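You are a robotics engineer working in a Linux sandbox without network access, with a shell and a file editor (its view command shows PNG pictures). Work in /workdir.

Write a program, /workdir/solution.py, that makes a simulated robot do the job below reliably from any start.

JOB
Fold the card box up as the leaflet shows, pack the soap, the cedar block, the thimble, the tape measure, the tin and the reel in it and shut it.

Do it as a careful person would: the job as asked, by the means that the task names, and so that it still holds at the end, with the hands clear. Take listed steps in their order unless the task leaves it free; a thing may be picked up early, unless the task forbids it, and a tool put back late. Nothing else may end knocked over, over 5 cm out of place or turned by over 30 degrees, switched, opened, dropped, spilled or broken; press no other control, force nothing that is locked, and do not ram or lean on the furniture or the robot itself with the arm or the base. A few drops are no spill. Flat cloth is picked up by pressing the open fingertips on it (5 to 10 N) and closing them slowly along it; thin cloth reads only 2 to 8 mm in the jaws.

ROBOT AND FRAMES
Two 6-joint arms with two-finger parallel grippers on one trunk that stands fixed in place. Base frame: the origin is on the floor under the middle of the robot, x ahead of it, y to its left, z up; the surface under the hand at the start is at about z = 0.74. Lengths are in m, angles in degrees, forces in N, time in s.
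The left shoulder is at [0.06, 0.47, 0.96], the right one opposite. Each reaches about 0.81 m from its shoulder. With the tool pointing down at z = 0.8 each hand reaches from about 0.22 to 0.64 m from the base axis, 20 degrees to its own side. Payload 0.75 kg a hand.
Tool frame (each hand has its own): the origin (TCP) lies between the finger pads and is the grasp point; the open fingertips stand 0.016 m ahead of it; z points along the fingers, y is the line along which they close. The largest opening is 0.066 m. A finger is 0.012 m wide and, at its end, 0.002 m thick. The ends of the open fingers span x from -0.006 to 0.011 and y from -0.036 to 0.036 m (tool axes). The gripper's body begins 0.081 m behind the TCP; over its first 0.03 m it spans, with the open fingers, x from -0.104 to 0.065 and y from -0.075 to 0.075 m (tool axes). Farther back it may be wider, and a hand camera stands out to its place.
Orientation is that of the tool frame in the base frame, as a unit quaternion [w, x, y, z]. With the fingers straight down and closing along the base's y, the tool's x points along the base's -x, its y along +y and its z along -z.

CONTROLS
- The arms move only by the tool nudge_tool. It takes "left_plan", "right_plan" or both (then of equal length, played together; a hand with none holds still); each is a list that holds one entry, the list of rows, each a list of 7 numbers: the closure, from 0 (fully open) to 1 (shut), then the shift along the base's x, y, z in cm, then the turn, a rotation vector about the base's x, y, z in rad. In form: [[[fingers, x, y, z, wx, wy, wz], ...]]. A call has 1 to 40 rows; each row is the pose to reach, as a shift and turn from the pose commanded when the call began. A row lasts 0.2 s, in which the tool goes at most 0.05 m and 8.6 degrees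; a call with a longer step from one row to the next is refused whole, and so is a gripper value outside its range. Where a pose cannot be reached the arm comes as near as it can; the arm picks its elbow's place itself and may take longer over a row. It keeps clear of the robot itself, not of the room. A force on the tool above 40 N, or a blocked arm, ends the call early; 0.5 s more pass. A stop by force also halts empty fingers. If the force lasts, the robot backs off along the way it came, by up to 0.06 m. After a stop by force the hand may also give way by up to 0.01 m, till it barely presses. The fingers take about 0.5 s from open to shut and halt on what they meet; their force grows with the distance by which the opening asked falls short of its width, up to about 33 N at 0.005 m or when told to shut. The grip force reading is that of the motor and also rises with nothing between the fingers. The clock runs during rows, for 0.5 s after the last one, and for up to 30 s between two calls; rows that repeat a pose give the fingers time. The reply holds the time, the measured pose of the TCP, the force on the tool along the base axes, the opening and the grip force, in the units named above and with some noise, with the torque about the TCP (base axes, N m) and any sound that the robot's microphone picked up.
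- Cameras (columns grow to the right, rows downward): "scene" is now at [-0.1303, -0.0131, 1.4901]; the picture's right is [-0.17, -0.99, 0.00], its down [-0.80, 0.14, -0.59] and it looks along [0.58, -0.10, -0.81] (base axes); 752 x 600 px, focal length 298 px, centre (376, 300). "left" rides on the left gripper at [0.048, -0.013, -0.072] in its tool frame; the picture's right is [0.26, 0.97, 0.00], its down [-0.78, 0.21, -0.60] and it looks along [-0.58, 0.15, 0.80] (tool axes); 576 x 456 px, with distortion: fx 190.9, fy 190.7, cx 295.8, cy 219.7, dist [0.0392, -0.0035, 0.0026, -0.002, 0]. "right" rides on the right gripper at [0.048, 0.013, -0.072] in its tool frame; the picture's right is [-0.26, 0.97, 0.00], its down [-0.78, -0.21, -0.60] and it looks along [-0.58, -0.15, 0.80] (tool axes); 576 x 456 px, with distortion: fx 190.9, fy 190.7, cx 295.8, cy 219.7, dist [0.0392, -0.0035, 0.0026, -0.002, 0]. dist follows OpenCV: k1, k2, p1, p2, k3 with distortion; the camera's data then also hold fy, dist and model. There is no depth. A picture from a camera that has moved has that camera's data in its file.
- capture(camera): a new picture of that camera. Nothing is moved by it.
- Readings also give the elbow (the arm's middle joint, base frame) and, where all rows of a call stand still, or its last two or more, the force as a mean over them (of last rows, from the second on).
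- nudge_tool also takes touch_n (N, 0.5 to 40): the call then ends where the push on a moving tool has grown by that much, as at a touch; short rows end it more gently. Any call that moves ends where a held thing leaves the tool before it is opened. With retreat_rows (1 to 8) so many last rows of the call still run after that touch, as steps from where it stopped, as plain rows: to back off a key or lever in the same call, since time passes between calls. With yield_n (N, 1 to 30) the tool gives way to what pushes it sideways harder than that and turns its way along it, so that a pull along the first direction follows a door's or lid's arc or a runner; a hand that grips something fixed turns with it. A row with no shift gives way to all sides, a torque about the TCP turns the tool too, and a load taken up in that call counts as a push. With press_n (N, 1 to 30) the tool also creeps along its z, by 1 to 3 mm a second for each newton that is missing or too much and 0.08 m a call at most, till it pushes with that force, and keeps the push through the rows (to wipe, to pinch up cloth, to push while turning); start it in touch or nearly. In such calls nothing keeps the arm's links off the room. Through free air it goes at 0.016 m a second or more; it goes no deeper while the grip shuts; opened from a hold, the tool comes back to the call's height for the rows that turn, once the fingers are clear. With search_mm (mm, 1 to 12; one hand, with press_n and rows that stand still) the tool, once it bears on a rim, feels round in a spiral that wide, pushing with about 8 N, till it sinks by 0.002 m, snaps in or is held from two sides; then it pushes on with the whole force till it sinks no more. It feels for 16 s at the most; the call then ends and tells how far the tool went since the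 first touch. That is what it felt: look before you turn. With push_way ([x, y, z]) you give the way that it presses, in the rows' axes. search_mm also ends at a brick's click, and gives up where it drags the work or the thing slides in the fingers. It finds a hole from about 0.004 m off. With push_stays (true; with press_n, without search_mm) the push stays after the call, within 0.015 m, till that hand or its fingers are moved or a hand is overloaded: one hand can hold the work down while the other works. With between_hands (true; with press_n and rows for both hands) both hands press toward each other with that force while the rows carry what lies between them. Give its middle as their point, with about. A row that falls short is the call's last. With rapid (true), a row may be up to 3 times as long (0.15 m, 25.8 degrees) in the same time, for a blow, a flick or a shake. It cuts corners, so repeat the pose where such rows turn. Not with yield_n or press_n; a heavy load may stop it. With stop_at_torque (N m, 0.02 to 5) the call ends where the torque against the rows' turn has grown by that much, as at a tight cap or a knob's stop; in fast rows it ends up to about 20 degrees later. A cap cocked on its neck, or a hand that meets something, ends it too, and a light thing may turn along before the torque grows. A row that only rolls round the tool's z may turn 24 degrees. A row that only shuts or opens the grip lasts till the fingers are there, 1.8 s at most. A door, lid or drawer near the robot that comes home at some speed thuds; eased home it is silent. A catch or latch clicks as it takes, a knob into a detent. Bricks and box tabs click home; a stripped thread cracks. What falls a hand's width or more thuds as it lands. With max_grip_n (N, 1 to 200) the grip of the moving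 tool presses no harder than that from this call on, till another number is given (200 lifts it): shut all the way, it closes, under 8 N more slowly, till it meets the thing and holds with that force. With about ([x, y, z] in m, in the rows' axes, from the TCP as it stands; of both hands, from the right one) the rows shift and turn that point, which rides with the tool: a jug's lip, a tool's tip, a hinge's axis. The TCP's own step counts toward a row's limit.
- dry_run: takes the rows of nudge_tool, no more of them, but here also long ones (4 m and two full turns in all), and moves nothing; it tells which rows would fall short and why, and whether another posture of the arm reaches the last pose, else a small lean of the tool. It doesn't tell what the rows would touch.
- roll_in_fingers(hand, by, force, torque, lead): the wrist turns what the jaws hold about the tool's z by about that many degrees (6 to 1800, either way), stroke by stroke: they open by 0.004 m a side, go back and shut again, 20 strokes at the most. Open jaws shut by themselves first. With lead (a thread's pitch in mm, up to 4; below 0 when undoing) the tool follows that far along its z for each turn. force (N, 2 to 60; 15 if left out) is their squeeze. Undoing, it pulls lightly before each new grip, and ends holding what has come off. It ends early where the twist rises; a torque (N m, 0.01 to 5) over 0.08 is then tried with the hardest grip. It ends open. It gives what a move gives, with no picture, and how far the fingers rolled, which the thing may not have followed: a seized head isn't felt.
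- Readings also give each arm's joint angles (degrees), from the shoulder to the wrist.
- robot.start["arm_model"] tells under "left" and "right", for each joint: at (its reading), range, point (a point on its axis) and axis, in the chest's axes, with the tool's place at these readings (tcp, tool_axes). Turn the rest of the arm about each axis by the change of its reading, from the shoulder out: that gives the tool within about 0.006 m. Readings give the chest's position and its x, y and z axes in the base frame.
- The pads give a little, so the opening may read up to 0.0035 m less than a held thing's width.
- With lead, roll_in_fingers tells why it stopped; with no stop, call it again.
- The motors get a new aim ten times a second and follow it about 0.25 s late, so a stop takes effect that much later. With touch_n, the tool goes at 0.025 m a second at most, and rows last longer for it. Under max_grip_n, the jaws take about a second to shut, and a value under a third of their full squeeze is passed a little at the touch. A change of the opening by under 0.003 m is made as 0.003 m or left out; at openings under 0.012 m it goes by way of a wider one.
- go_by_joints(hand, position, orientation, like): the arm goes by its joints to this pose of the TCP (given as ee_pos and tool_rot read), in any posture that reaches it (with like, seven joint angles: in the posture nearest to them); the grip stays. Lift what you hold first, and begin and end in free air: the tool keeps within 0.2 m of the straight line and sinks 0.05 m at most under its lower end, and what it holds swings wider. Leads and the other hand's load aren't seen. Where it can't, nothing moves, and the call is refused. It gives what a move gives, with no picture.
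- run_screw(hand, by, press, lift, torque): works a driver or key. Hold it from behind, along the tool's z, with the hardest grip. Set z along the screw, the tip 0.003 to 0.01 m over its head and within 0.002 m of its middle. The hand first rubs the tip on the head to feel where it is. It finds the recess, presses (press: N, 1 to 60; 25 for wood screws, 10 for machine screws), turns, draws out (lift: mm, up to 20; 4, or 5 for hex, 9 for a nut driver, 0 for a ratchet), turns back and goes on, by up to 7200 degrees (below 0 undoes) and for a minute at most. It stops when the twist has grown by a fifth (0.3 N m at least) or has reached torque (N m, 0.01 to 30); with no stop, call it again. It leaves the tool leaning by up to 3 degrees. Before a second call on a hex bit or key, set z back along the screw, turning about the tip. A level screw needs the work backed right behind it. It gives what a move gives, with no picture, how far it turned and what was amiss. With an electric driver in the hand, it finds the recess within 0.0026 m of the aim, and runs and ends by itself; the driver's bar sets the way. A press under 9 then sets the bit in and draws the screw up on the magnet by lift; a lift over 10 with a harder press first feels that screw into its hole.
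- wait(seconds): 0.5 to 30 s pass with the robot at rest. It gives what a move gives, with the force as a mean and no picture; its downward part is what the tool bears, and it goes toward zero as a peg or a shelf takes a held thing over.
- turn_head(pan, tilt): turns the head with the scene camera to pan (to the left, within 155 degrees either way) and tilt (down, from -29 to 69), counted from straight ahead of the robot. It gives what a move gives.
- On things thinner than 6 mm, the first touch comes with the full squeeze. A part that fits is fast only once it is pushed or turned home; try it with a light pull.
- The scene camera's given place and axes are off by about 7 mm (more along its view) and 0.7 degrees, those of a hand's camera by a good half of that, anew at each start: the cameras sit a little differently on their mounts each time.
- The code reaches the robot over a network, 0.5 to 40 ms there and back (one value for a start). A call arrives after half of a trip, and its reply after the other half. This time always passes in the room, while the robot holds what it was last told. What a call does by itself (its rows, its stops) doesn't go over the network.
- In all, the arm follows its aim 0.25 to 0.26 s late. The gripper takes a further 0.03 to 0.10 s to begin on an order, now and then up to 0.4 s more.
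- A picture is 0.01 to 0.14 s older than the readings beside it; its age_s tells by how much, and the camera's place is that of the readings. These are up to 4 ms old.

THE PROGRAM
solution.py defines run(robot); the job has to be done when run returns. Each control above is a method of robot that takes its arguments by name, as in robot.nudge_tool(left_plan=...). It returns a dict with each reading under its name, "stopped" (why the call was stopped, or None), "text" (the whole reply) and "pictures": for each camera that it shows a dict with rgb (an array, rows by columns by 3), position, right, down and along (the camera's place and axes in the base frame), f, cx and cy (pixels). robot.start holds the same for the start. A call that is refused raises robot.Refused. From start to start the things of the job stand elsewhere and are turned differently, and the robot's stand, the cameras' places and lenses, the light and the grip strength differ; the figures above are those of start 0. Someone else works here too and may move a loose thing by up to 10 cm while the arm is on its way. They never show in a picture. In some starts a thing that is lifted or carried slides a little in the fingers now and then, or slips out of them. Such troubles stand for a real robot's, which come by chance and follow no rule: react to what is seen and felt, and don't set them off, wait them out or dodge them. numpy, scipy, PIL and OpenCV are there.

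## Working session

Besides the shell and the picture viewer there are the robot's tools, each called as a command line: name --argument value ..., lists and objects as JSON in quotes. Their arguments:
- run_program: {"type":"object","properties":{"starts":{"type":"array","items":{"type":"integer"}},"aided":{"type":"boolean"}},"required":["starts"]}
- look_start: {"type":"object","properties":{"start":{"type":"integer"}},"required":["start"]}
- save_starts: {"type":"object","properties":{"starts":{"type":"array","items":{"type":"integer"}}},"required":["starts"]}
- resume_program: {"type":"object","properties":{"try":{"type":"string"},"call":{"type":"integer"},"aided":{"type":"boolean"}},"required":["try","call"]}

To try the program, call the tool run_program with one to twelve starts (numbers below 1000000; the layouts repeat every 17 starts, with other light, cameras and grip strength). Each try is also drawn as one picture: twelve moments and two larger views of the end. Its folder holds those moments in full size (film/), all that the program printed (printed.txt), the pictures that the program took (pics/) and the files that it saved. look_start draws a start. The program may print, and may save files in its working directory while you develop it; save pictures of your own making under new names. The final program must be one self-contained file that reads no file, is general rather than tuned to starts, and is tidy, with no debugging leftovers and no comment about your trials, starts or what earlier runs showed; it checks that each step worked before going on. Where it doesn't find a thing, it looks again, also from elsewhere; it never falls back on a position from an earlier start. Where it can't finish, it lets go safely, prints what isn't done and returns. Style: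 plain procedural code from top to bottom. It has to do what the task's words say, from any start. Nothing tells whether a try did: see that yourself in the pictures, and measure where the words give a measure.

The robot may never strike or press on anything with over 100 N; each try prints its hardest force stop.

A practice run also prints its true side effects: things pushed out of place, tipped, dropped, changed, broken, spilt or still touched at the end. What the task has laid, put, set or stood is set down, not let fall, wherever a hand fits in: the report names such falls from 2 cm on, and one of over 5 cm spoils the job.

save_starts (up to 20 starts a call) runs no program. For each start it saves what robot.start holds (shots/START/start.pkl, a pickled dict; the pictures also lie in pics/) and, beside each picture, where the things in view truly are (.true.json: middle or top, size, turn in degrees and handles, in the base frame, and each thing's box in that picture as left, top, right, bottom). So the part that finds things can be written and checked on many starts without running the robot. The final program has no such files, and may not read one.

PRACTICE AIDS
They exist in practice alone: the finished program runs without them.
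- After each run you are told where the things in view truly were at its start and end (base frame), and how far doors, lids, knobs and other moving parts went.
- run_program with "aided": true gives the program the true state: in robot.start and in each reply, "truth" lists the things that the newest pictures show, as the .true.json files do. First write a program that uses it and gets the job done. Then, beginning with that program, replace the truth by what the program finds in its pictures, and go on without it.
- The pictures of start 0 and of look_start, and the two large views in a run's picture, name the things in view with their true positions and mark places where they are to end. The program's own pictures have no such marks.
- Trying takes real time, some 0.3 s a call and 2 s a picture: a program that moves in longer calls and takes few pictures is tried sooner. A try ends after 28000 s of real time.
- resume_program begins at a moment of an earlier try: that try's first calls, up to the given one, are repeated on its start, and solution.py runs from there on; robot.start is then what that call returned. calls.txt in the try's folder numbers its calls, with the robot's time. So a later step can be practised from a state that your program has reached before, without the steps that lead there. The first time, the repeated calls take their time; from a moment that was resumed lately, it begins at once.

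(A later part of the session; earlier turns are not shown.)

```bash
cd /workdir; cat dev/hook.py dev/off.py dev/sim.py dev/x.py dev/mk.sh dev/rs.py dev/l.sh; cat /tmp/t5.py /tmp/t6.py
```

```text
# ================= DEV HOOK (not part of the final program)
import pickle, os, time, traceback, base64
D={'n':0,'T':{},'f':open('log.txt','w'),'marks':{}}
os.makedirs('dv',exist_ok=True); np.set_printoptions(precision=3,suppress=True,linewidth=200)
def log(*a): D['f'].write('%d %.0fs '%(D['n'],S['reply'].get('clock',0))+' '.join(str(x) for x in a)+'\n'); D['f'].flush()
_call=call
def call(name,**k):
    try: r=_call(name,**k)
    except RuntimeError as e: D['n']+=1; log('REFUSED',str(e)[:200]); raise
    D['n']+=1
    for t in r.get('truth') or []: D['T'][t['name']]=dict(t,n=D['n'])
    for l in r['text'].split('\n'):
        if l.split(':')[0].split('_')[0] not in('clock','left','right','chest position','chest axes','head pan, tilt','taken','truth','stops so far','stops') and 'allow a turn' not in l and 'stops so far' not in l: log('   !',l[:130])
    if name=='capture':
        pickle.dump(dict(cam=k['camera'],n=D['n'],pic=r['pictures'][k['camera']],r={a:b for a,b in S['reply'].items() if a not in('pictures','text','truth')},truth=r.get('truth'),
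          S={a:b for a,b in S.items() if a not in('robot','reply')}),open('dv/%04d.pkl'%D['n'],'wb'))
    return r
TN={'front':'front wall','top':'wall top','inner':'inner wall','back':'back wall','lid':'lid','flap':'lid flap'}
def tname(n):
    if n in TN: return 'card box '+TN[n]
    near='right' if S['front']=='left' else 'left'
    return 'card box '+n.replace('near',near).replace('far',OTHER[near]).replace('wing','lid wing')
def short(n): return n.replace(' front ear','FE').replace(' back ear','BE').replace('near','n').replace('far','f').replace(' side','S').replace(' wing','W')
def report(tag,since,names=None):
    st=S['state']; o=[]; b=D['T'].get('card box')
    for n in CREASES:
        t=D['T'].get(tname(n)); t=t['now'] if t and t['n']>since else None
        if names is not None and n in names or (t is not None and abs(t-st[n])>5) or (names is None and st[n]): o.append('%s %.0f'%(short(n),st[n])+('?' if t is None else '(%.0f)'%t))
    e=''
    if b and b['n']>since:
        m=SIDE[S['front']]; tr=np.array([b['centre'][0],m*b['centre'][1],m*((b['yaw']+(0 if m>0 else 180))%360-180)]); e='err %.0f %.0f %.1f'%tuple((st['pose']-tr)*[1000,1000,1])+(' tilt %d'%b['tilt'] if b['tilt'] else '')
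    log(tag,'%.3f %.3f %.1f'%tuple(st['pose']),e,'|',' '.join(o))
if 'look' in globals():
    _look=look
    def look(*a,**k):
        n=D['n']; t=time.process_time(); r=_look(*a,**k); report('look %.2f'%r,n,list(a[1]) if len(a)>1 else []); return r
_locate=locate
def locate(name,view,near=None,**k):
    r=_locate(name,view,near,**k); t=D['T'].get(name)
    if r is None or view['name']!='scene' or (t and np.linalg.norm(r[:2]-t['centre'][:2])>.007):
        log('locate',name,view['name'],r,'' if r is None or not t else 'err %s %s'%(np.round(1000*(r[:2]-t['centre'][:2]),1),'' if THINGS[name][3] else round((r[2]-t['yaw']+90)%180-90)),'' if not t else t['centre'] if r is None else '', 'TILT' if t and t['tilt']>5 else '')
    return r
_choose=choose
def choose(hand,options,poses,*a,**k):
    def p(o): D['o']=o; return poses(o)
    r=_choose(hand,options,p,*a,**k); log('   chose',D['o']); return r
def status(h,tag=''):
    B=box_frame(S['state']['pose'])[:3,:3]; p=here(h)[0]
    log('  ',tag,h[0],'tip',np.round(1000*B.T@(p-at(0,0,0)),1),'err',np.round(1000*B.T@(p-S['aim'][h][0]),1),'F',np.round(B.T@S['reply'][h+'_force']),'w',width(h))
def mark(name):
    D['marks'][name]=pickle.dumps(({k:v for k,v in S.items() if k not in('robot','reply')},D['n'])); pickle.dump(D['marks'],open('marks.pkl','wb')); log('MARK',name)
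def restore(robot):
    s,D['n']=pickle.loads(base64.b64decode(STATE)); S.update(s); S.update(robot=robot,reply=robot.start)
def print(*a): log('PRINT',*a)
# offline helpers: load the sources, feed logged pictures
import sys,glob,pickle,time,json,numpy as np
np.set_printoptions(precision=3,suppress=True,linewidth=200)
for f in sorted(glob.glob('/workdir/src/[1-8]_*.py')): exec(compile(open(f).read(),f,'exec'))
class Feed:
    class Refused(Exception): pass
    def capture(s,camera): return dict(text='',pictures={camera:s.pic})
FEED=Feed()
def fresh():
    S.clear(); S.update(robot=FEED,clicks=0,tint={},front='left',edge=.24,leaflet=.68,state={**{n:0. for n in CREASES},**{k:np.zeros(6) for k in('left','right','left mount','right mount','scene mount')},'pose':np.array([.4,0,0.])})
def feed(e):
    FEED.pic=e['pic']; S['reply']=e['r']; return take(e['cam'])
TN={'front':'front wall','top':'wall top','inner':'inner wall','back':'back wall','lid':'lid','flap':'lid flap'}
def tname(n):
    if n in TN: return 'card box '+TN[n]
    near='right' if S['front']=='left' else 'left'
    return 'card box '+n.replace('near',near).replace('far',OTHER[near]).replace('wing','lid wing')
def truestate(T,st):
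    st=dict(st); b=T['card box']; m=SIDE[S['front']]
    st['pose']=np.array([b['centre'][0],m*b['centre'][1],m*((b['yaw']+(0 if m>0 else 180))%360-180)])
    for n in CREASES:
        if tname(n) in T: st[n]=T[tname(n)]['now']
    return st
def draw(view,pic,state,scale=1):
    im=(255*(pic['rgb']/255.)**.75).astype(np.uint8); im=cv2.resize(im,None,fx=scale,fy=scale,interpolation=cv2.INTER_CUBIC); e=visible_edges(view,state)
    for p,f in zip(e['pixel'],e['free']): cv2.circle(im,tuple(((p+.5)*scale-.5).round().astype(int).tolist()),1,(255,0,0) if f else (0,80,255),-1)
    return im
def sheet(ims,cols,size=(576,456)):
    ims=[cv2.resize(i,size,interpolation=cv2.INTER_AREA) for i in ims]; ims+=[0*ims[0]]*(-len(ims)%cols)
    cv2.imwrite('/workdir/dev/v.png',np.vstack([np.hstack(ims[k:k+cols]) for k in range(0,len(ims),cols)])[...,::-1])
def load(run): return pickle.load(open(glob.glob(f'/workdir/runs/{run}*/log.pkl')[0],'rb'))
def dv(run): return [pickle.load(open(f,'rb')) for f in sorted(glob.glob(f'/workdir/runs/{run}*/dv/*.pkl'))]
def dv1(run,n):
    f=min(glob.glob(f'/workdir/runs/{run}*/dv/*.pkl'),key=lambda f:abs(int(f[-8:-4])-n)); return pickle.load(open(f,'rb'))
def adopt(e): S.update(e['S']); S['state']=dict(S['state']); S['robot']=FEED
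def dv(run): return [pickle.load(open(f,'rb')) for f in sorted(glob.glob(f'/workdir/runs/{run}/dv/*.pkl'))]
def dv1(run,n):
    f=min(glob.glob(f'/workdir/runs/{run}/dv/*.pkl'),key=lambda f:abs(int(f[-8:-4])-n)); return pickle.load(open(f,'rb'))
# a robot without physics that moves as told: for reach checks and syntax
exec(open('/workdir/dev/off.py').read())
class Mock:
    class Refused(Exception): pass
    def __init__(s):
        s.q={h:np.radians([45,8,85,0,88,45.]) for h in SIDE}; s.g={h:0. for h in SIDE}; s.t=0; s.calls=0; s.w=None; s.start=s.reply()
    def reply(s):
        r=dict(clock=s.t,text='',stopped=None); s.calls+=1
        for h in SIDE:
            p,R=chain(h,s.q[h])[:2]; x,y,z,w=Rotation.from_matrix(R).as_quat()
            r.update({h+'_ee_pos':p,h+'_tool_rot':[w,x,y,z],h+'_joint angles':np.degrees(np.insert(s.q[h],2,0)),h+'_force':[0,0,0],h+'_grip_width':max(s.w or 0,.066*(1-s.g[h]))})
        return r
    def go_by_joints(s,hand,position,orientation,like): s.q[hand]=np.radians(np.delete(like,2)); s.t+=2.5; return s.reply()
    def nudge_tool(s,**k):
        for h in SIDE:
            if h+'_plan' in k:
                p,R=chain(h,s.q[h])[:2]; last=np.zeros(7); n=len(k[h+'_plan'][0])
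                for w in np.array(k[h+'_plan'][0]):
                    if np.linalg.norm(w[1:4]-last[1:4])>5 or np.linalg.norm(rotvec(rot(w[4:])@rot(last[4:]).T))>.15: raise s.Refused('row too long %s'%(w-last))
                    last=w; Q=rot(w[4:])@R; s.q[h]=inverse(h,p+w[1:4]/100+Q@TIP,Q,s.q[h]); s.g[h]=w[0]
                    if s.q[h] is None: raise s.Refused('beyond reach')
        s.t+=.5+.2*n; return s.reply()
    def wait(s,seconds): s.t+=seconds; return s.reply()
def settle(*a,**k): pass
def take(c): return None
def status(*a): pass
def log(*a): pass
def mark(*a): pass
def setup(pose,front='left',edge=.25,leaflet=.68,**A):
    begin(Mock()); S.update(front=front,lid=OTHER[front],edge=edge,leaflet=leaflet,ends=(-.6,.5)); S['state'].update({k.replace('_',' '):v for k,v in A.items()},pose=np.array(pose,float))
    for h in SIDE: resume(h); stand_back(h)
def run(robot):
    begin(robot); t=time.time()
    try:
        calibrate(); report('calibrated',0); log(np.degrees(S['state']['left']),np.degrees(S['state']['right']),S['state']['scene mount'],'%.3f %.3f'%(S['edge'],S['leaflet']),time.time()-t)
        mark('cal'); log(clear_table(),time.time()-t)
    except Exception: log(traceback.format_exc()[-500:])
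#!/bin/bash
# mk.sh [dev files] : sources + hook + given dev files -> solution.py
cd /workdir/dev; cat ../src/[1-9]_*.py hook.py "$@" > ../solution.py; python3 -m py_compile ../solution.py
import sys,glob,pickle,base64
run=glob.glob(f'/workdir/runs/{sys.argv[1]}*')[0]; b=pickle.load(open(run+'/marks.pkl','rb'))[sys.argv[2]]
open('/workdir/dev/st.py','w').write('STATE=%r\n'%base64.b64encode(b)); print(run.split('/')[-1],pickle.loads(b)['n'])
#!/bin/bash
# l.sh N [grep -v pattern]: logs of the last N runs
for d in $(ls -d /workdir/runs/* | tail -${1:-1}); do echo "== $(basename $d)"; grep -vE "${2:-^$}" $d/log.txt | cut -c1-190; done
exec(open('/workdir/dev/sim.py').read())
setup([.43,0,0])
for hand,s in SIDE.items():
  for tip, fingers, side in (((.36, .16, .90), (.2, -.5, -1), (-1, 0, 0)), ((.40, .07, .87), (0, -.5, -1), (0, 1, 0)),
                                   ((.42, .10, .88), (0, -.8, -1), (1, 1.2, 0)), ((.40, .14, .85), (0, -1.2, -1), (0, 1, 0)),
                                   ((.33, .02, .88), (.6, -.4, -1), (-1, 0, 0))):
    jump(hand, np.multiply(tip, [1, s, 1]), frame(np.multiply(fingers, [1, s, 1]), np.multiply(side, [1, s, 1]))); print(np.round(np.degrees(S['q'][hand])))
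exec(open('/workdir/dev/off.py').read()); np.set_printoptions(precision=2); ims=[]
for st in(0,13):
    L=dv(f'069_start{st}')
    fresh(); adopt(L[11]); views=[feed(e) for e in L[:11]]; T={t['name']:t for e in L[:11] for t in e['truth']}
    S['state']['pose']=truestate(T,S['state'])['pose']
    arm=np.radians([1,1,1,3,3,3])
    for k in range(2): refine(views,{'pose':[.0004,.0004,.4],'left':arm,'right':arm,'scene mount':SCENE_SLACK},(12,6,4,3))
    base=dict(S['state'])
    for v,e in zip(views[1:],L[1:]):
        S['state']=dict(base); k=v['name']; refine([v],{k:arm*2},(4,3,3))
        if k=='left' and st==13: ims.append(draw(v,e['pic'],base))
        print(st,k[0],np.round(np.degrees(v['joints'])),np.degrees(S['state'][k]),v['place']*1000,e['pic']['age_s'],'%.2f'%matched([v]),len(visible_edges(v,S['state'])['free']))
sheet(ims,3)
```

```bash
cd /workdir; cat dev/ctl.py dev/fold.py
```

```text
import numpy as np, pickle, cv2
from scipy.spatial.transform import Rotation as Rot
np.set_printoptions(precision=4,suppress=True,linewidth=170)
S={}
LOG=[]
SIDE={'left':1,'right':-1}
LIMITS=np.radians([[-175,175],[-104,70],[2,178],[-175,175],[-105,126],[-175,175]])
FRICTION=np.radians([.30,.62,.47,.19,.14,.26])
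STIFF=np.array([80,290,245,28,70,15.])
TIP=np.array([0.003,0,0.016])
TABLE=0.74
def unit(v): v=np.asarray(v,float); return v/np.linalg.norm(v)
def rot(v): return cv2.Rodrigues(np.asarray(v,float))[0]
def rvec(R): return Rot.from_matrix(R).as_rotvec()
def Rz(a): c,s=np.cos(a),np.sin(a); return np.array([[c,-s,0],[s,c,0],[0,0,1]])
def Ry(a): c,s=np.cos(a),np.sin(a); return np.array([[c,0,s],[0,1,0],[-s,0,c]])
def Rx(a): c,s=np.cos(a),np.sin(a); return np.array([[1,0,0],[0,c,-s],[0,s,c]])
def quat(R):
    x,y,z,w=Rot.from_matrix(R).as_quat(); return [w,x,y,z]
def mat(q): return Rot.from_quat([q[1],q[2],q[3],q[0]]).as_matrix()
def frame(z,x):
    z=unit(z); x=np.asarray(x,float); x=unit(x-z*(x@z)); return np.c_[x,np.cross(z,x),z]
def chain(h,q):
    s=SIDE[h]; R0=Rz(-s*q[0]); R1=R0@Ry(q[1]); R2=R1@Ry(q[2]); R3=R2@Rz(-s*q[3]); R=R3@Ry(q[4])@Rz(-s*q[5])
    sh=np.array([0.06,0.47*s,0.96]); el=sh+R1@[0.05955,0,0.3]; wr=el+0.3*R2[:,2]
    return wr+0.1998*R[:,2],R,np.array([sh,sh,el,wr,wr,wr]),np.array([[0,0,-s],R0[:,1],R0[:,1],-s*R2[:,2],R3[:,1],-s*R[:,2]])
def fk(h,q): return chain(h,q)[:2]
def wrap(a): return (a+np.pi)%(2*np.pi)-np.pi
def ik(h,p,R,near=np.zeros(6)):
    s=SIDE[h]; w=np.array(p)-0.1998*R[:,2]-[0.06,0.47*s,0.96]; a=np.hypot(0.05955,0.3); d=np.linalg.norm(w)
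    if d>a+0.3: return None
    q0=-s*np.arctan2(w[1],w[0]); lean=np.arctan2(0.05955,0.3)
    q1=np.arctan2(np.hypot(w[0],w[1]),w[2])-np.arccos((a*a+d*d-0.09)/(2*a*d))-lean
    q2=np.arccos((d*d-a*a-0.09)/(0.6*a))+lean
    M=(Rz(-s*q0)@Ry(q1+q2)).T@R
    q=np.array([q0,q1,q2,-s*np.arctan2(M[1,2],M[0,2]),np.arccos(np.clip(M[2,2],-1,1)),-s*np.arctan2(M[2,1],-M[2,0])])
    if abs(wrap(q[3]-near[3]))>np.pi/2: q[3:]=wrap(q[3]+np.pi),-q[4],wrap(q[5]+np.pi)
    return q
def sag(h,q):
    p,R,pts,ax=chain(h,q); t=ax@np.cross(R[:,2],[0,0,-1.]); ua,fa=np.sin(q[1]+.196),np.sin(q[1]+q[2])
    return np.radians([0,.88*ua+.62*fa+.17*t[1],.6*fa+.1*t[2],.48*t[3],.28*t[4],0])
def log(*a):
    S['f'].write(' '.join(str(x) for x in a)+'\n'); S['f'].flush()
def call(name,**k):
    r=getattr(S['robot'],name)(**k); S['n']+=1
    if 'clock' in r and 'left_ee_pos' in r: S['r']=r
    for t in r.get('truth',[]): S['T'][t['name']]=t
    if r.get('stopped'): log('STOP',S['n'],r['stopped'])
    for l in r['text'].split('\n'):
        if l.split(':')[0].split('_')[0] not in('clock','left','right','chest position','chest axes','head pan, tilt','taken','truth','stops so far','stops') and 'allow a turn' not in l and 'stops so far' not in l: log('   !',S['n'],l[:250])
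    return r
def read(h,r=None): r=r or S['r']; return np.array(r[h+'_ee_pos']),mat(r[h+'_tool_rot'])
def joints(h,r=None):
    a=np.radians(np.delete((r or S['r'])[h+'_joint angles'],2)); q=ik(h,*read(h,r),a)
    return a if q is None or np.abs(q-a).max()>.01 else q
def force(h): return np.array(S['r'][h+'_force'])
def here(h):
    p,R=fk(h,joints(h)+S['dq'][h]); return p+R@TIP,R
def wanted(h,p,R,near):
    q=ik(h,p-R@TIP,R,near)
    if q is None: raise ValueError(f'out of reach {h} {p} {R[:,2]}')
    return q-S['dq'][h]
def command(h,q,f):
    p,R,pts,ax=chain(h,q)
    c=q-sag(h,q)+FRICTION*S['way'][h]+S['bias'][h]+np.cross(ax,p+R@TIP-pts)@f/STIFF
    if np.any(c<LIMITS[:,0]+.02) or np.any(c>LIMITS[:,1]-.02): raise ValueError(f'joint limit {h} {np.degrees(c)}')
    return c
def begin(robot):
    S.update(robot=robot,r=robot.start,f=open('log.txt','w'),n=0,T={t['name']:t for t in robot.start.get('truth',[])})
    for k in('cmd','aim','way','bias','dq','q'): S[k]={h:np.zeros(6) for h in SIDE}
def jump(h,p,R,g=None,near=np.zeros(6)):
    q=wanted(h,p,R,near); S['way'][h]=np.zeros(6); S['bias'][h]=np.zeros(6); c=command(h,q,np.zeros(3)); pc,Rc=fk(h,c)
    call('go_by_joints',hand=h,position=list(map(float,pc)),orientation=quat(Rc),like=list(map(float,np.degrees(np.insert(c,2,0)))))
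    S['cmd'][h]=c; S['q'][h]=q; S['aim'][h]=(np.array(p,float),R,round(1-S['r'][h+'_grip_width']/.066,2) if g is None else g,np.zeros(3))
def send(rows,**k):
    """rows: hand -> list of (joint command, grip)"""
    N=len(next(iter(rows.values())))
    for a in range(0,N,40):
        kw={}
        for h in rows:
            p0,R0=fk(h,S['cmd'][h]); plan=[]
            for c,g in rows[h][a:a+40]:
                p,R=fk(h,c); plan.append([float(g),*map(float,100*(p-p0)),*map(float,rvec(R@R0.T))])
            kw[h+'_plan']=[plan]; S['cmd'][h]=c
        r=call('nudge_tool',**kw,**k)
        if r['stopped']:
            for h in rows:
                if h in r['stopped'] or 'hand' not in r['stopped']:
                    S['cmd'][h]=joints(h); S['q'][h]=joints(h); S['way'][h]=np.zeros(6); S['aim'][h]=here(h)+(S['aim'][h][2],np.zeros(3))
            break
    return r
def move(paths,step=0.02,turn=6,hold=0,**k):
    """paths: hand -> list of (tip, R, grip, force); None keeps a value"""
    rows={h:[] for h in paths}
    for i in range(max(len(v) for v in paths.values())):
        cur=dict(S['aim']); nxt={}
        for h in paths:
            w=tuple(paths[h][min(i,len(paths[h])-1)])+(None,)*3
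            nxt[h]=tuple(cur[h][j] if w[j] is None else np.array(w[j],float) for j in range(4))
        n=max(1,*[int(np.ceil(max(np.linalg.norm(nxt[h][0]-cur[h][0])/step,np.degrees(np.linalg.norm(rvec(nxt[h][1]@cur[h][1].T)))/turn,np.linalg.norm(nxt[h][3]-cur[h][3])/4)-1e-6)) for h in paths])
        for h in paths:
            w=rvec(nxt[h][1]@cur[h][1].T)
            for t in np.arange(1,n+1)/n:
                q=wanted(h,cur[h][0]+t*(nxt[h][0]-cur[h][0]),rot(t*w)@cur[h][1],S['q'][h])
                S['way'][h]=np.clip(S['way'][h]+(q-S['q'][h])/0.002,-1,1); S['q'][h]=q
                rows[h].append((command(h,q,cur[h][3]+t*(nxt[h][3]-cur[h][3])),cur[h][2]+t*(nxt[h][2]-cur[h][2])))
            S['aim'][h]=nxt[h]
    for h in paths: rows[h]+=[rows[h][-1]]*hold
    return send(rows,**k)
def go(h,p=None,R=None,g=None,f=None,**k): return move({h:[(p,R,g,f)]},**k)
def rel(h,d,**k): return go(h,S['aim'][h][0]+d,**k)
def settle(*hs,tol=0.0015,tries=4):
    for _ in range(tries):
        rows={}
        for h in hs:
            if np.linalg.norm(here(h)[0]-S['aim'][h][0])<tol: continue
            e=S['q'][h]-joints(h); act=np.abs(e)>np.radians([.08,.08,.1,.3,.25,.6])
            flip=act&(e*S['way'][h]<0.5*np.abs(e))
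            S['way'][h]=np.where(flip,np.sign(e),S['way'][h]); S['bias'][h]=np.clip(S['bias'][h]+np.where(act&~flip,e,0),-FRICTION,FRICTION)
            rows[h]=[(command(h,S['q'][h],S['aim'][h][3]),S['aim'][h][2])]
        if not rows: break
        send(rows)
    for h in hs: S['bias'][h]=S['bias'][h]*0.5
def snap(cam,tag=''):
    r=call('capture',camera=cam); p=r['pictures'][cam]
    LOG.append(dict(cam=cam,tag=tag,n=S['n'],pic=p,r={k:v for k,v in S['r'].items() if k not in('pictures','text','truth')},truth=r.get('truth')))
    return p
def status(h,tag=''):
    p,R=here(h); c,C=S['aim'][h][:2]; B=S.get('box',(np.zeros(3),np.eye(3)))
    log(S['n'],tag,h[0],'tip',np.round(1000*B[1].T@(p-B[0]),1),'err',np.round(1000*B[1].T@(p-c),1),'F',np.round(B[1].T@force(h),1),'w',S['r'][h+'_grip_width'])
def angles(tag='',cams=('scene',)):
    A={}
    for c in cams:
        snap(c,tag); A.update({t['name']:t for t in LOG[-1]['truth']})
    b=A.get('card box',{})
    log(S['n'],tag,'|','; '.join('%s %.0f'%(''.join(w[0] if w in('left','right') else w for w in n[9:].split()),t['now']) for n,t in sorted(A.items()) if 'now' in t and 'card' in n and abs(t['now'])>.5),'|',b.get('centre'),b.get('yaw'),b.get('tilt'))
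def truebox():
    b=S['T']['card box']; S['box']=(np.array([*b['centre'][:2],TABLE]),Rz(np.radians(b['yaw'])))
def W(*p): return S['box'][0]+S['box'][1]@np.array(p,float)
def V(*v): return S['box'][1]@np.array(v,float)
def end():
    pickle.dump(LOG,open('log.pkl','wb'))
DQ7={'left':np.radians([0.49,0.27,-0.09,-0.63,-0.77,0.17]),'right':np.radians([-0.91,-0.32,0.41,2.54,-0.38,1.16])}
MARKS={}
def mark(name):
    MARKS[name]=pickle.dumps({k:v for k,v in S.items() if k not in('robot','f','r')}); pickle.dump(MARKS,open('marks.pkl','wb')); log('MARK',name,S['n'])
def restore():
    import base64
    S.update(pickle.loads(base64.b64decode(STATE)))
def sync(h,g,f=np.zeros(3)):
    p,R=here(h); q=joints(h); S['way'][h]=np.zeros(6); c=command(h,q,f); pc,Rc=fk(h,c)
    call('go_by_joints',hand=h,position=list(map(float,pc)),orientation=quat(Rc),like=list(map(float,np.degrees(np.insert(c,2,0)))))
    S['cmd'][h]=c; S['q'][h]=q; S['aim'][h]=(p,R,g,f)
UP=np.array([0,0,1.]); X=np.array([1.,0,0]); Y=np.array([0,1.,0]); NONE=np.zeros(3)
BODY=np.array([[x,y,z] for x in(-.104,.065) for y in(-.075,.075) for z in(-.097,-.127)])
def cs(a): a=np.radians(a); return np.cos(a),np.sin(a)
def closure(w): return float(np.clip(1-w/.066,0,1))
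def grip(p,z,across,w,cam,f=NONE,finger=1):
    """box-frame pose: the fingertip at p, the other one w further along across"""
    z=unit(z); j=unit(across-z*(across@z)); x=np.cross(j,z); x=x*np.sign(x@cam)
    return W(*(p+finger*j*w/2)),frame(V(*z),V(*x)),closure(w),V(*f)
def reaches(h,poses):
    for twist in(0,np.pi):
        q=np.array([0,0,0,twist,0,0]); Q=[]
        for p,R,*_ in poses:
            q=ik(h,p-R@TIP,R,q); b=p+BODY@R.T
            if q is None or np.any(q<LIMITS[:,0]+.09) or np.any(q>LIMITS[:,1]-.08) or abs(q[4])<.25 or(Q and np.abs(q-Q[-1]).max()>2): break
            if np.any((b[:,0]<.195)&(b[:,2]<.85)) or b[:,2].min()<TABLE+.004: break
            Q.append(q)
        else:
            S['near']=Q[0]; return True
    return False
def choose(h,options,poses):
    for o in options:
        P=poses(o)
        if reaches(h,[(P[0][0]+.05*UP,P[0][1])]+P): log('   chose',o); return P
    raise ValueError('no way to reach')
def arrive(h,pose,rise=.05,gap=.006):
    p,R,g=pose[:3]
    if here(h)[0][2]<p[2]+rise: leave(h,p[2]+rise-here(h)[0][2])
    jump(h,p+rise*UP,R,near=S.pop('near',np.zeros(6))); move({h:[(p+rise*UP,R,g),(p+gap*UP,)]}); settle(h)
def leave(h,rise=.08):
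    move({h:[(S['aim'][h][0]+.008*UP,None,None,NONE),(S['aim'][h][0]+rise*UP,)]})
def park(h):
    leave(h,max(.01,TABLE+.13-here(h)[0][2])); jump(h,np.array([.36,.27*SIDE[h],.97]),frame([0,-.35*SIDE[h],-1],[-.2,SIDE[h],0]))
def hold(h,x,y,press=18,tilts=(40,30,50,20),w=.04):
    a=Y*(1 if h==S['F'] else -1)
    pose,=choose(h,tilts,lambda t:[grip(np.array([x,y,CARD+.005*cs(t)[1]]),a*cs(t)[1]-UP*cs(t)[0],X,w,-a,-press*UP,0)])
    arrive(h,pose,.09); move({h:[pose]},step=.003); S['press']=press
def wallpose(angle,w,f,lift=0):
    """pose of the hand that holds a side wall; lift tips the blank so that its end far from that hand rises"""
    h,name,y,tilt=S['clamp']; s=np.sign(CREASES[name][1][0]); a=Y*(1 if h==S['F'] else -1)
    R,p=panel(name,{**S['A'],name:angle}); c=np.array([s*.0965,-.18 if h==S['F'] else .3,0])
    Q=rot(np.cross(a,UP)*lift/.5)@rot(np.cross(-s*X,UP)*lift*3)
    return grip(Q@(R@[s*.118,y,CARD/2]+p-c)+c,Q@(a*cs(tilt)[1]-R@X*s*cs(tilt)[0]),Q@R[:,2],w,-a,f,0)
def clamp(h,name,y,tilts=(35,30,40,25,45,20)):
    def poses(tilt):
        S['clamp']=h,name,y,tilt; return [wallpose(S['A'][name],.03,NONE),wallpose(S['A'][name],0,NONE),wallpose(92,0,NONE)]
    P=choose(h,tilts,poses); arrive(h,P[0],.07,0); move({h:P[1:2]},hold=4,max_grip_n=25); status(h,'clamp'); S['rest']=S['A'][name]
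def upright(press=10):
    move({S['clamp'][0]:[wallpose(92,0,-press*UP)]},step=.004,turn=3); S['press']=press
def unclamp(h):
    go(h,f=NONE); go(h,g=.55,hold=2); leave(h,.07)
def both(h,path,**k):
    other='left' if h=='right' else 'right'
    return move({h:path,other:[(None,None,None,-S['press']*UP-.7*p[3]*[1,1,0]) for p in path]},**k)
def pinch(h,name,edge,out,cam,squeeze,press,top=26):
    def pose(roll,w,d,z,f,g):
        c,s=cs(roll); p,R,_,f=grip(edge-out*d+UP*(z+.005*cs(tilt)[1]),(out*s-UP*c)*cs(tilt)[0]-cam*cs(tilt)[1],out*c+UP*s,w,cam,f); return p,R,g,f
    for tilt in(0,3,6,9,12):
        p=pose(-5,.066,.062,.006,-3*UP,0)
        if reaches(h,[p,pose(top,.06,.06,.003,NONE,0)]): break
    else: raise ValueError('no reach for pinch')
    arrive(h,p,gap=.008); move({h:[p,pose(-5,.066,.065,.006,-2*UP,0)]},step=.002)
    d=(W(*edge)-here(h)[0])@V(*out)+.033
    move({h:[pose(-2,.066,d,.003,-press*UP,0)]},step=.002,turn=2)
    go(h,g=1,max_grip_n=squeeze,hold=4); w=S['r'][h+'_grip_width']; move({h:[pose(-4,w,d,.003,-(press+10)*UP,1)]},hold=2); status(h,'sunk'); w=S['r'][h+'_grip_width']; move({h:[pose(0,w,d,.003,-press*UP,1)]},turn=2); ws=[w]
    for a in(0,1,2,3):
        move({h:[pose(r,w,d,.003,-press*UP,1) for r in np.linspace(a,a+1,4)[1:]*top/4]}); ws.append(S['r'][h+'_grip_width']); snap(h)
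        ws.append(S['T']['card box '+tname(name)]['now'])
    log('pinch',tilt,squeeze,press,round(d,4),ws); status(h); call('wait',seconds=4)
    go(h,g=closure(S['r'][h+'_grip_width']+.006),hold=1); leave(h,.05); look('pinched',(h,))
def sweep(h,crease,out,length,start,peak,lean,cam,moment=.2,dwell=14):
    def poses(tilt):
        ct,st=cs(tilt)
        def pose(t,r,f):
            c,s=cs(np.interp(t,[0,40,90],[-18,-18,0])); p=crease+r*(out*cs(t)[0]+UP*cs(t)[1])+UP*(.005*st-.001)
            return grip(p,(out*s-UP*c)*ct+lean*st,-out*c-UP*s,.03,cam,f)
        def push(t):
            return np.interp(t,[0,15,45],[.2,.6,1])*(UP*cs(t)[0]-out*cs(t)[1])*moment/length-np.interp(t,[0,25,60],[7,5,0])*out
        arc=[pose(t,length-np.interp(t,[0,15,50],[.004,.004,.007]),push(t)) for t in np.linspace(0,peak,1+int(peak/4))]
        return [pose(0,length+.006,-1*UP),pose(0,length-.004,-3*out),pose(0,length-.004,-7*out)]+arc+[pose(peak-20,length-.007,push(peak)/3),pose(peak*.5,length-.004,NONE)]
    P=choose(h,range(0,50,5),poses)
    arrive(h,P[0]); both(h,P[:3],step=.003); both(h,P[3:-2]); status(h,'swept')
    if dwell: call('wait',seconds=dwell)
    look('peak',(h,)); both(h,P[-2:]); leave(h,.06)
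def ear(h,name,peak=140):
    side,(x,y),(_,v)=CREASES[name]; s=np.sign(x)
    def poses(tilt):
        def pose(t,f):
            R,p=panel(name,{**S['A'],name:t,side:np.interp(t,[70,peak],[S['A'][side],92])})
            return grip(R@[s*.113,y+v*.04,-.002]+p,-Y*v*cs(tilt)[1]-UP*cs(tilt)[0]-.14*s*X,-s*X,.04,Y*v,R[:,2]*f)
        t0=S['A'][name]
        return [pose(t0-25,0)]+[pose(t,1.5) for t in np.linspace(t0,peak,20)]+[pose(t,0) for t in np.linspace(peak-15,peak-70,4)]
    P=choose(h,(30,35,40,25,45,50,55,20,15),poses)
    arrive(h,P[0],.06); move({h:P[:-4]}); status(h,'ear'); call('wait',seconds=12); look('peak',(h,)); move({h:P[-4:]}); leave(h,.06)
def slide(x,y,yaw):
    F,B=S['F'],S['B']; hold(F,0,-.11,7,(25,15,35,45)); hold(B,0,.17,7,(25,15,35,45)); p0=S['pose'].copy(); d=np.array([x,y,yaw])-p0; d[2]=(d[2]+np.pi)%(2*np.pi)-np.pi
    path={h:[(np.array([*(p0+t*d)[:2],0])+Rz(t*d[2])@(S['aim'][h][0]-[*p0[:2],0]),) for t in np.linspace(.1,1,10)] for h in SIDE}
    for h in SIDE: path[h]=[(p[0],None,None,-7*UP+2*unit(path[h][-1][0]-path[h][0][0])) for p in path[h]]
    move(path,step=.008); leave(F); leave(B)
def drag(h,d):
    p=S['aim'][h][0]; u=unit(d)
    move({h:[(p,None,None,-8*UP),(p+d,None,None,-8*UP+3.5*u),(p+d,None,None,-S['press']*UP)]},step=.008)
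def sides():
    F,B=S['F'],S['B']
    slide(.445,.055,np.pi); look('slid'); hold(B,0,.05,18)
    for name,s in(('near side',1),('far side',-1)):
        if s<0: drag(B,np.array([.38-S['pose'][0],.005,0])); look('dragged')
        for squeeze in(10,8,12):
            pinch(F,name,np.array([s*.145,-.062,0]),s*X,-Y,squeeze,1.3*squeeze+4)
            if S['A'][name]>3: break
        else: raise ValueError('no crack')
        sweep(F,np.array([s*.0965,-.04,.0015]),s*X,.0485,S['A'][name],134,Y,-Y); look(name)
    leave(B)
def ears():
    F,B=S['F'],S['B']
    if S['A']['near back ear']<50:
        park(B); hold(F,0,-.06,14); drag(F,np.array([.428-S['pose'][0],-.02,0])); look()
        for n in('near','far'): ear(B,n+' back ear'); look(n)
    park(F); hold(B,0,.06,18); look()
    for n in('near','far'): ear(F,n+' front ear'); look(n)
def front():
    F,B=S['F'],S['B']; leave(B,.1); look(); clamp(B,'near side',.015); look('clamped')
    def pose(y,z,e,w,fy=0,fz=0,finger=1):
        c,s=cs(e); return grip(np.array([0,y,z]),Y*c-UP*s,Y*s+UP*c,w,X,Y*fy+UP*fz,finger)
    arrive(F,pose(-.23,.003,45,.06),gap=.002)
    move({B:[wallpose(S['rest'],0,UP,.025)]},step=.004); snap('scene'); snap(F); log([S['T']['card box '+n]['handles'] for n in('inner wall',)],S['T']['card box']['tilt'])
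    move({F:[pose(-.165,.003,45,.06)]},step=.008); status(F); snap(F)
    move({B:[wallpose(S['rest'],0,-4*UP)]},step=.004); upright(); look('lowered',(F,))
    both(F,[pose(-.16,.002,45,.03,2,-1),pose(-.138,.003,45,.02,3,-1)],step=.004); status(F); look('under',(F,))
    both(F,[pose(-.14,.007,45,0,1,0)],hold=4,max_grip_n=20); status(F); look('gripped',(F,))
    def up(t):
        e=np.interp(t,[0,40,92],[45,55,92]); c,s=cs(t)
        return pose(-.0815-.048*c-.01*cs(e)[0],.0015+.048*s+.01*cs(e)[1],e,0,5*s,5*c)
    for a in(0,30,60):
        both(F,[up(t) for t in np.linspace(a+4,a+32,8)]); status(F); look('up',(F,))
    call('wait',seconds=10); both(F,[up(t) for t in(80,70)]); go(F,g=.5,f=NONE,hold=3); leave(F,.07); look('front up')
def roll(x=-.04):
    F,B=S['F'],S['B']
    def pose(front,top,inner,r,e,w,push,fy,back=0):
        R,p=panel('inner',{'front':front,'top':top,'inner':inner}); p=R@[x,-.1365-r,-back]+p; c,s=cs(e); f=R[:,2]*push; f[1]=max(f[1],fy)
        if w<.02: w=w+(p[1]+.083)/s
        return grip(p,Y*c-UP*s,-Y*s-UP*c,w,X,f)
    f0,t0=S['A']['front'],S['A']['top']+S['A']['inner']
    P=[pose(f0,t0,0,.02,38,.045,0,0,.016)]+[pose(f,t0,0,.02,38,.045,3,0) for f in np.linspace(f0,90,5)]
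    Q=[pose(90,t,10,.02,np.interp(t,[20,85],[38,60]),.056,8,7) for t in np.linspace(t0,88,10)]
    O=[pose(90,88,12,r,65,.066,6,9) for r in(.028,.038)]
    D=[pose(90,88,i,.038,np.interp(i,[10,70],[65,90]),np.interp(i,[20,50,90],[.012,.002,0]),np.interp(i,[30,80],[7,2]),np.interp(i,[15,50],[7,4])) for i in np.linspace(15,90,16)]
    arrive(F,(P[0][0]-V(0,.04,0),)+P[0][1:],.06)
    for seg in [P,Q[:5],Q[5:],O]+[D[i:i+4] for i in range(0,16,4)]:
        both(F,seg,step=.006,max_grip_n=200); status(F); look('roll',(F,B))
    go(F,g=1,f=NONE,hold=5); status(F); look('squeezed'); mark('squeezed')
    go(F,f=-25*UP,hold=3,max_grip_n=14); status(F); look('down',(F,B))
    go(F,g=.6,f=NONE,hold=2); leave(F); look('done'); unclamp(B); look()
```

```bash
cd /workdir; cat dev/lid.py; ls runs | tail -50 | tr '\n' ' '
```

```text
def carry(x,y,yaw):
    h=S['clamp'][0]; a=S['A'][S['clamp'][1]]; p0=S['pose'].copy(); d=np.array([x,y,yaw])-p0; d[2]=wrap(d[2]); P=[]
    for t in np.linspace(0,1,8):
        setbox(*(p0+t*d)); P.append(wallpose(a,0,.5*UP))
    move({h:P},step=.012); settle(h)
def lidpose(back,lid,r,e,w,f=NONE,finger=1):
    R,p=panel('lid',{'back':back,'lid':lid}); c,s=cs(e)
    return grip(R@[0,r,0]+p+.002*UP,-Y*c-UP*s,UP*c-Y*s,w,X,f,finger)
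def lid_up():
    F,B=S['F'],S['B']; clamp(F,'near side',-.03); carry(.41,.085,np.pi); look('carried')
    arrive(B,lidpose(0,0,.36,45,.06),gap=.002)
    move({F:[wallpose(S['rest'],0,UP,.04)]},step=.004); look('tipped',('scene',B)); log(S['T']['card box lid flap']['handles'])
    move({B:[lidpose(0,0,.303,45,.06)]},step=.008); move({F:[wallpose(S['rest'],0,-12*UP)]},step=.004); S['press']=12
    move({B:[lidpose(t,0,np.interp(t,[0,30],[.303,.28]),45,.06) for t in np.linspace(3,48,16)]}); status(B); look('half',(B,))
    move({B:[lidpose(t,0,.28,45,.06) for t in np.linspace(51,90,14)]+[lidpose(90,t,.28,45,.06) for t in(8,16,24,32)]}); status(B); look('upright',(B,F)); call('wait',seconds=10)
    move({B:[lidpose(90,14,.28,45,.06)]+[lidpose(t,12,.28,45,.06) for t in np.linspace(85,40,8)]+[lidpose(38,10,.36,45,.06)]}); look('lid up')
def wingpose(name,t,lean,r,y,w,cam,off=0,more=0):
    s=np.sign(CREASES[name][1][0]); R,p=panel(name,{**S['A'],name:t,'back':S['A']['back']+more}); z=-R[:,1]*cs(lean)[0]-s*R[:,0]*cs(lean)[1]
    return grip(R@[s*(.0917+r),y,CARD/2]+p-off*z,z,R[:,2],w,cam*s*R[:,0],NONE,0)
def wing(name,peak=150):
    B=S['B']
    def poses(o):
        cam,lean,more=o; t0=S['A'][name]; pose=lambda t,w=0,off=0,more=more:wingpose(name,t,np.interp(t,[0,110],[lean,32]),.029,.248,w,cam,off,more*min(1,(t-t0)/40))
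        return [pose(t0,.04,.05),pose(t0,.04),pose(t0)]+[pose(t) for t in np.linspace(t0,peak,21)]+[pose(t) for t in np.linspace(peak,.62*peak,6)]+[pose(.62*peak,.04,d,0) for d in(0,.06)]
    P=choose(B,[(c,l,m) for m in(15,25,0) for l in(10,20,0) for c in(-1,1)],poses); arrive(B,P[0],.03,0); move({B:P[1:2]}); settle(B); move({B:P[2:3]},hold=3,max_grip_n=200); status(B); look('gripped',(B,))
    for a in(3,10,17):
        move({B:P[a:a+7]}); status(B); look('wing',(B,'scene'))
    call('wait',seconds=12); move({B:P[24:30]}); move({B:P[30:31]},hold=2); move({B:P[31:]}); leave(B,.04); look(name)
def flap(peak=108,final=166):
    B=S['B']
    def poses(o):
        cam,lean,less=o; t0=S['A']['flap']
        def pose(t,w=0,off=0,less=less):
            k=less*np.clip((t-t0-20)/80,0,1); R,p=panel('flap',{**S['A'],'flap':t,'back':S['A']['back']-.6*k,'lid':S['A']['lid']-.4*k}); z=-R[:,1]*cs(lean)[0]-X*cs(lean)[1]
            return grip(R@[.02,.2828+.014,CARD/2]+p-off*z,z,R[:,2],w,cam*(R[:,1]*cs(lean)[1]-X*cs(lean)[0]),NONE,0)
        return [pose(t0,.04,.04),pose(t0,.04),pose(t0)]+[pose(t) for t in np.linspace(t0,peak,15)]+[pose(t) for t in np.linspace(peak,.6*peak,6)]+[pose(.6*peak,.05,d,0) for d in(0,.05)]
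    P=choose(B,[(c,l,m) for m in(35,45,55,25) for l in(20,10,30,0,40,-10,-20) for c in(-1,1)],poses); arrive(B,P[0],.03,0); move({B:P[1:2]}); settle(B); move({B:P[2:3]},hold=3,max_grip_n=200); status(B); look('gripped',(B,))
    for a in(3,8,13):
        move({B:P[a:a+5]}); status(B); look('flap',(B,'scene'))
    call('wait',seconds=12); move({B:P[18:24]}); move({B:P[24:25]},hold=2); move({B:P[25:]}); leave(B,.04); look('flap bent'); mark('flap1')
def flap2(final=166):
    B=S['B']; b0,l0,t0=S['A']['back'],S['A']['lid'],S['A']['flap']
    def poses(lean):
        def pose(back,t,gap=0,off=0,tilt=30):
            R,p=panel('lid',{'back':back,'lid':l0}); u,n=R[:,1],R[:,2]; c,s=cs(min(tilt,(180-t)/2)); a=.03*np.array(cs(t))+.0015*np.array([cs(t)[1],-cs(t)[0]])
            z=(n*s-u*c)*cs(lean)[0]-X*cs(lean)[1]; g=(a[1]+.0015)/c
            return grip(R@[.02,.2828,CARD/2]+p+min(a[0]-g*s,-.008)*u-.0015*n-off*z-n*off*.3,z,u*s+n*c,g+gap,X)
        P=[pose(b0,t0,.03,d,20) for d in(.07,.02,0)]+[pose(b,t0,.03,0,np.interp(b,[b0,70],[20,45])) for b in np.linspace(b0,70,7)]
        return P+[pose(70,t,0,0,np.interp(t,[70,120],[45,30])) for t in np.linspace(t0,final,15)]+[pose(70,t) for t in np.linspace(final,100,5)]+[pose(b,100,.03) for b in(70,60,50,40)]+[pose(35,100,.03,.06)]
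    P=choose(B,(0,10,20,-10),poses); arrive(B,P[0],.1,0); move({B:P[1:10]}); status(B); look('raised',(B,'scene'))
    for a in(10,13,16,19,22):
        move({B:P[a:a+3]}); status(B); look('flap',(B,'scene'))
    call('wait',seconds=12); move({B:P[25:]}); leave(B,.1); look('flap folded')
def wing2(name,final=172):
    B=S['B']; s=np.sign(CREASES[name][1][0]); t0=S['A'][name]
    def poses(o):
        cam,lean,more=o; R,p=panel('lid',{**S['A'],'back':S['A']['back']+more})
        def pose(t,gap=0,off=0):
            c,sn=cs((180-t)/2); b=-s*X*c+R[:,2]*sn; z=-R[:,1]*cs(lean)[0]+b*cs(lean)[1]
            return grip(R@[s*.0917,.24,CARD/2]+p+b*.022*c-off*z,z,s*X*sn+R[:,2]*c,.054*sn+.003*c+gap,cam*b,b*2.5*(gap==0),0)
        return [pose(t0,.024,.07),pose(t0,.024),pose(t0)]+[pose(t) for t in np.linspace(t0,final,15)]+[pose(t) for t in np.linspace(final,100,5)]+[pose(100,.028),pose(100,.028,.07)]
    P=choose(B,[(c,l,0) for l in(28,25,31,23,35,20,40,12) for c in(-1,1)],poses); arrive(B,P[0],.03,0); move({B:P[1:2]}); settle(B); move({B:P[2:3]},max_grip_n=200); status(B); look('gripped',(B,))
    for a in(3,6,9,12,15):
        move({B:P[a:a+3]}); status(B); look('wing',(B,'scene'))
    call('wait',seconds=12); move({B:P[18:]}); leave(B,.04); look(name)

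def shut():
    F,B=S['F'],S['B']; unclamp(F); look(); S['A']['lid']=15
    def brace(o):
        c,s=cs(o[0]); return [grip(np.array([0,y,z]),Y*c-UP*s,-Y*s-UP*c,.01,X*o[1],f) for y,z,f in((-.088,.056,NONE),(-.076,.056,NONE),(-.076,.0495,NONE),(-.076,.0495,-16*UP))]
    P=choose(F,[(e,c) for e in(45,52,38) for c in(1,-1)],brace); arrive(F,P[0],.07,0); move({F:P[1:]},step=.004); status(F); S['press']=16; look('braced')
    def pose(back,lid,r=.135,gap=0,f=0,down=0):
        R,p=panel('lid',{'back':back,'lid':lid}); c,s=cs(np.interp(back+lid,[37,110,180],S['o'][0]))
        return grip(R@[0,.1297+r,-gap-.002]+p,-Y*c-UP*s,X,.04,(UP*c-Y*s)*S['o'][1],R[:,2]*f-UP*down,0)
    b0,l0=S['A']['back'],S['A']['lid']
    def poses(o):
        S['o']=o; return [(pose(b0,l0,gap=.015)[0]+V(0,.08,0),)+pose(b0,l0)[1:],pose(b0,l0,gap=.015)]+[pose(b,l0+8,f=1) for b in np.linspace(b0,84,7)]+[pose(84,l,np.interp(l,[30,85],[.135,.105]),f=1.5) for l in np.linspace(l0+12,86,21)]
    P=choose(B,[(e,c) for e in((20,40,70),(15,30,60),(25,50,70),(15,20,25)) for c in(1,-1)],poses)
    arrive(B,P[0],.1,0); move({B:P[:9]}); look('back up',(B,F))
    move({B:P[9:24]},step=.008); status(B); look('shut',(B,F,'scene'))
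    c,s=cs(40); finger=lambda y,z:grip(np.array([0,y,z]),Y*c-UP*s,-Y*s-UP*c,0,X)
    go(F,f=NONE); move({F:[finger(-.1,.064)]},step=.006,hold=2); look('free',(B,F))
    move({B:[pose(86,78,.11,f=2)]},step=.004); status(B); look('landed',(B,F)); mark('landed')
    move({F:[finger(-.08,.063),finger(-.066,.063)[:3]+(V(0,1.5,0),)]},step=.003); status(F); look('steered',(B,F))
    for l in(81,83):
        move({B:[pose(86,l,.11,f=2)]},step=.003); status(B); status(F); look('in',(B,F))
    move({F:[finger(-.11,.066)]},step=.01)
    mark('in')
    for l,d in((86,0),(92,0),(94,4),(94,9),(94,15)):
        move({B:[pose(86,l,.11,0,1,d)]},step=.004,hold=2); status(B); look('press',(B,F))
        if np.linalg.norm(here(B)[0]-S['aim'][B][0])>.02: raise ValueError('jam')
    mark('pressed'); call('wait',seconds=10); leave(B,.08); look('shut'); leave(F); call('wait',seconds=10); look('end')
024_start7 025_start7 026_start7 027_start7 028_start7 029_start7 030_start7 031_start7 032_start7 033_start7 034_start7 035_start7 036_start7 037_start7 038_start7 039_start7 040_start7 041_start7 042_start7 043_start7 044_start7 045_start7 046_start7 047_start7 048_start7 049_start7 050_start7 051_start7 052_start7 053_start7 054_start7 055_start7 056_start7 057_start7 058_start7 059_start7 060_start7 061_start7 062_start7 063_start7 064_start7 065_start7 066_start7 067_start7 068_start7 069_start0 069_start1 069_start13 069_start6 069_start9 
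```

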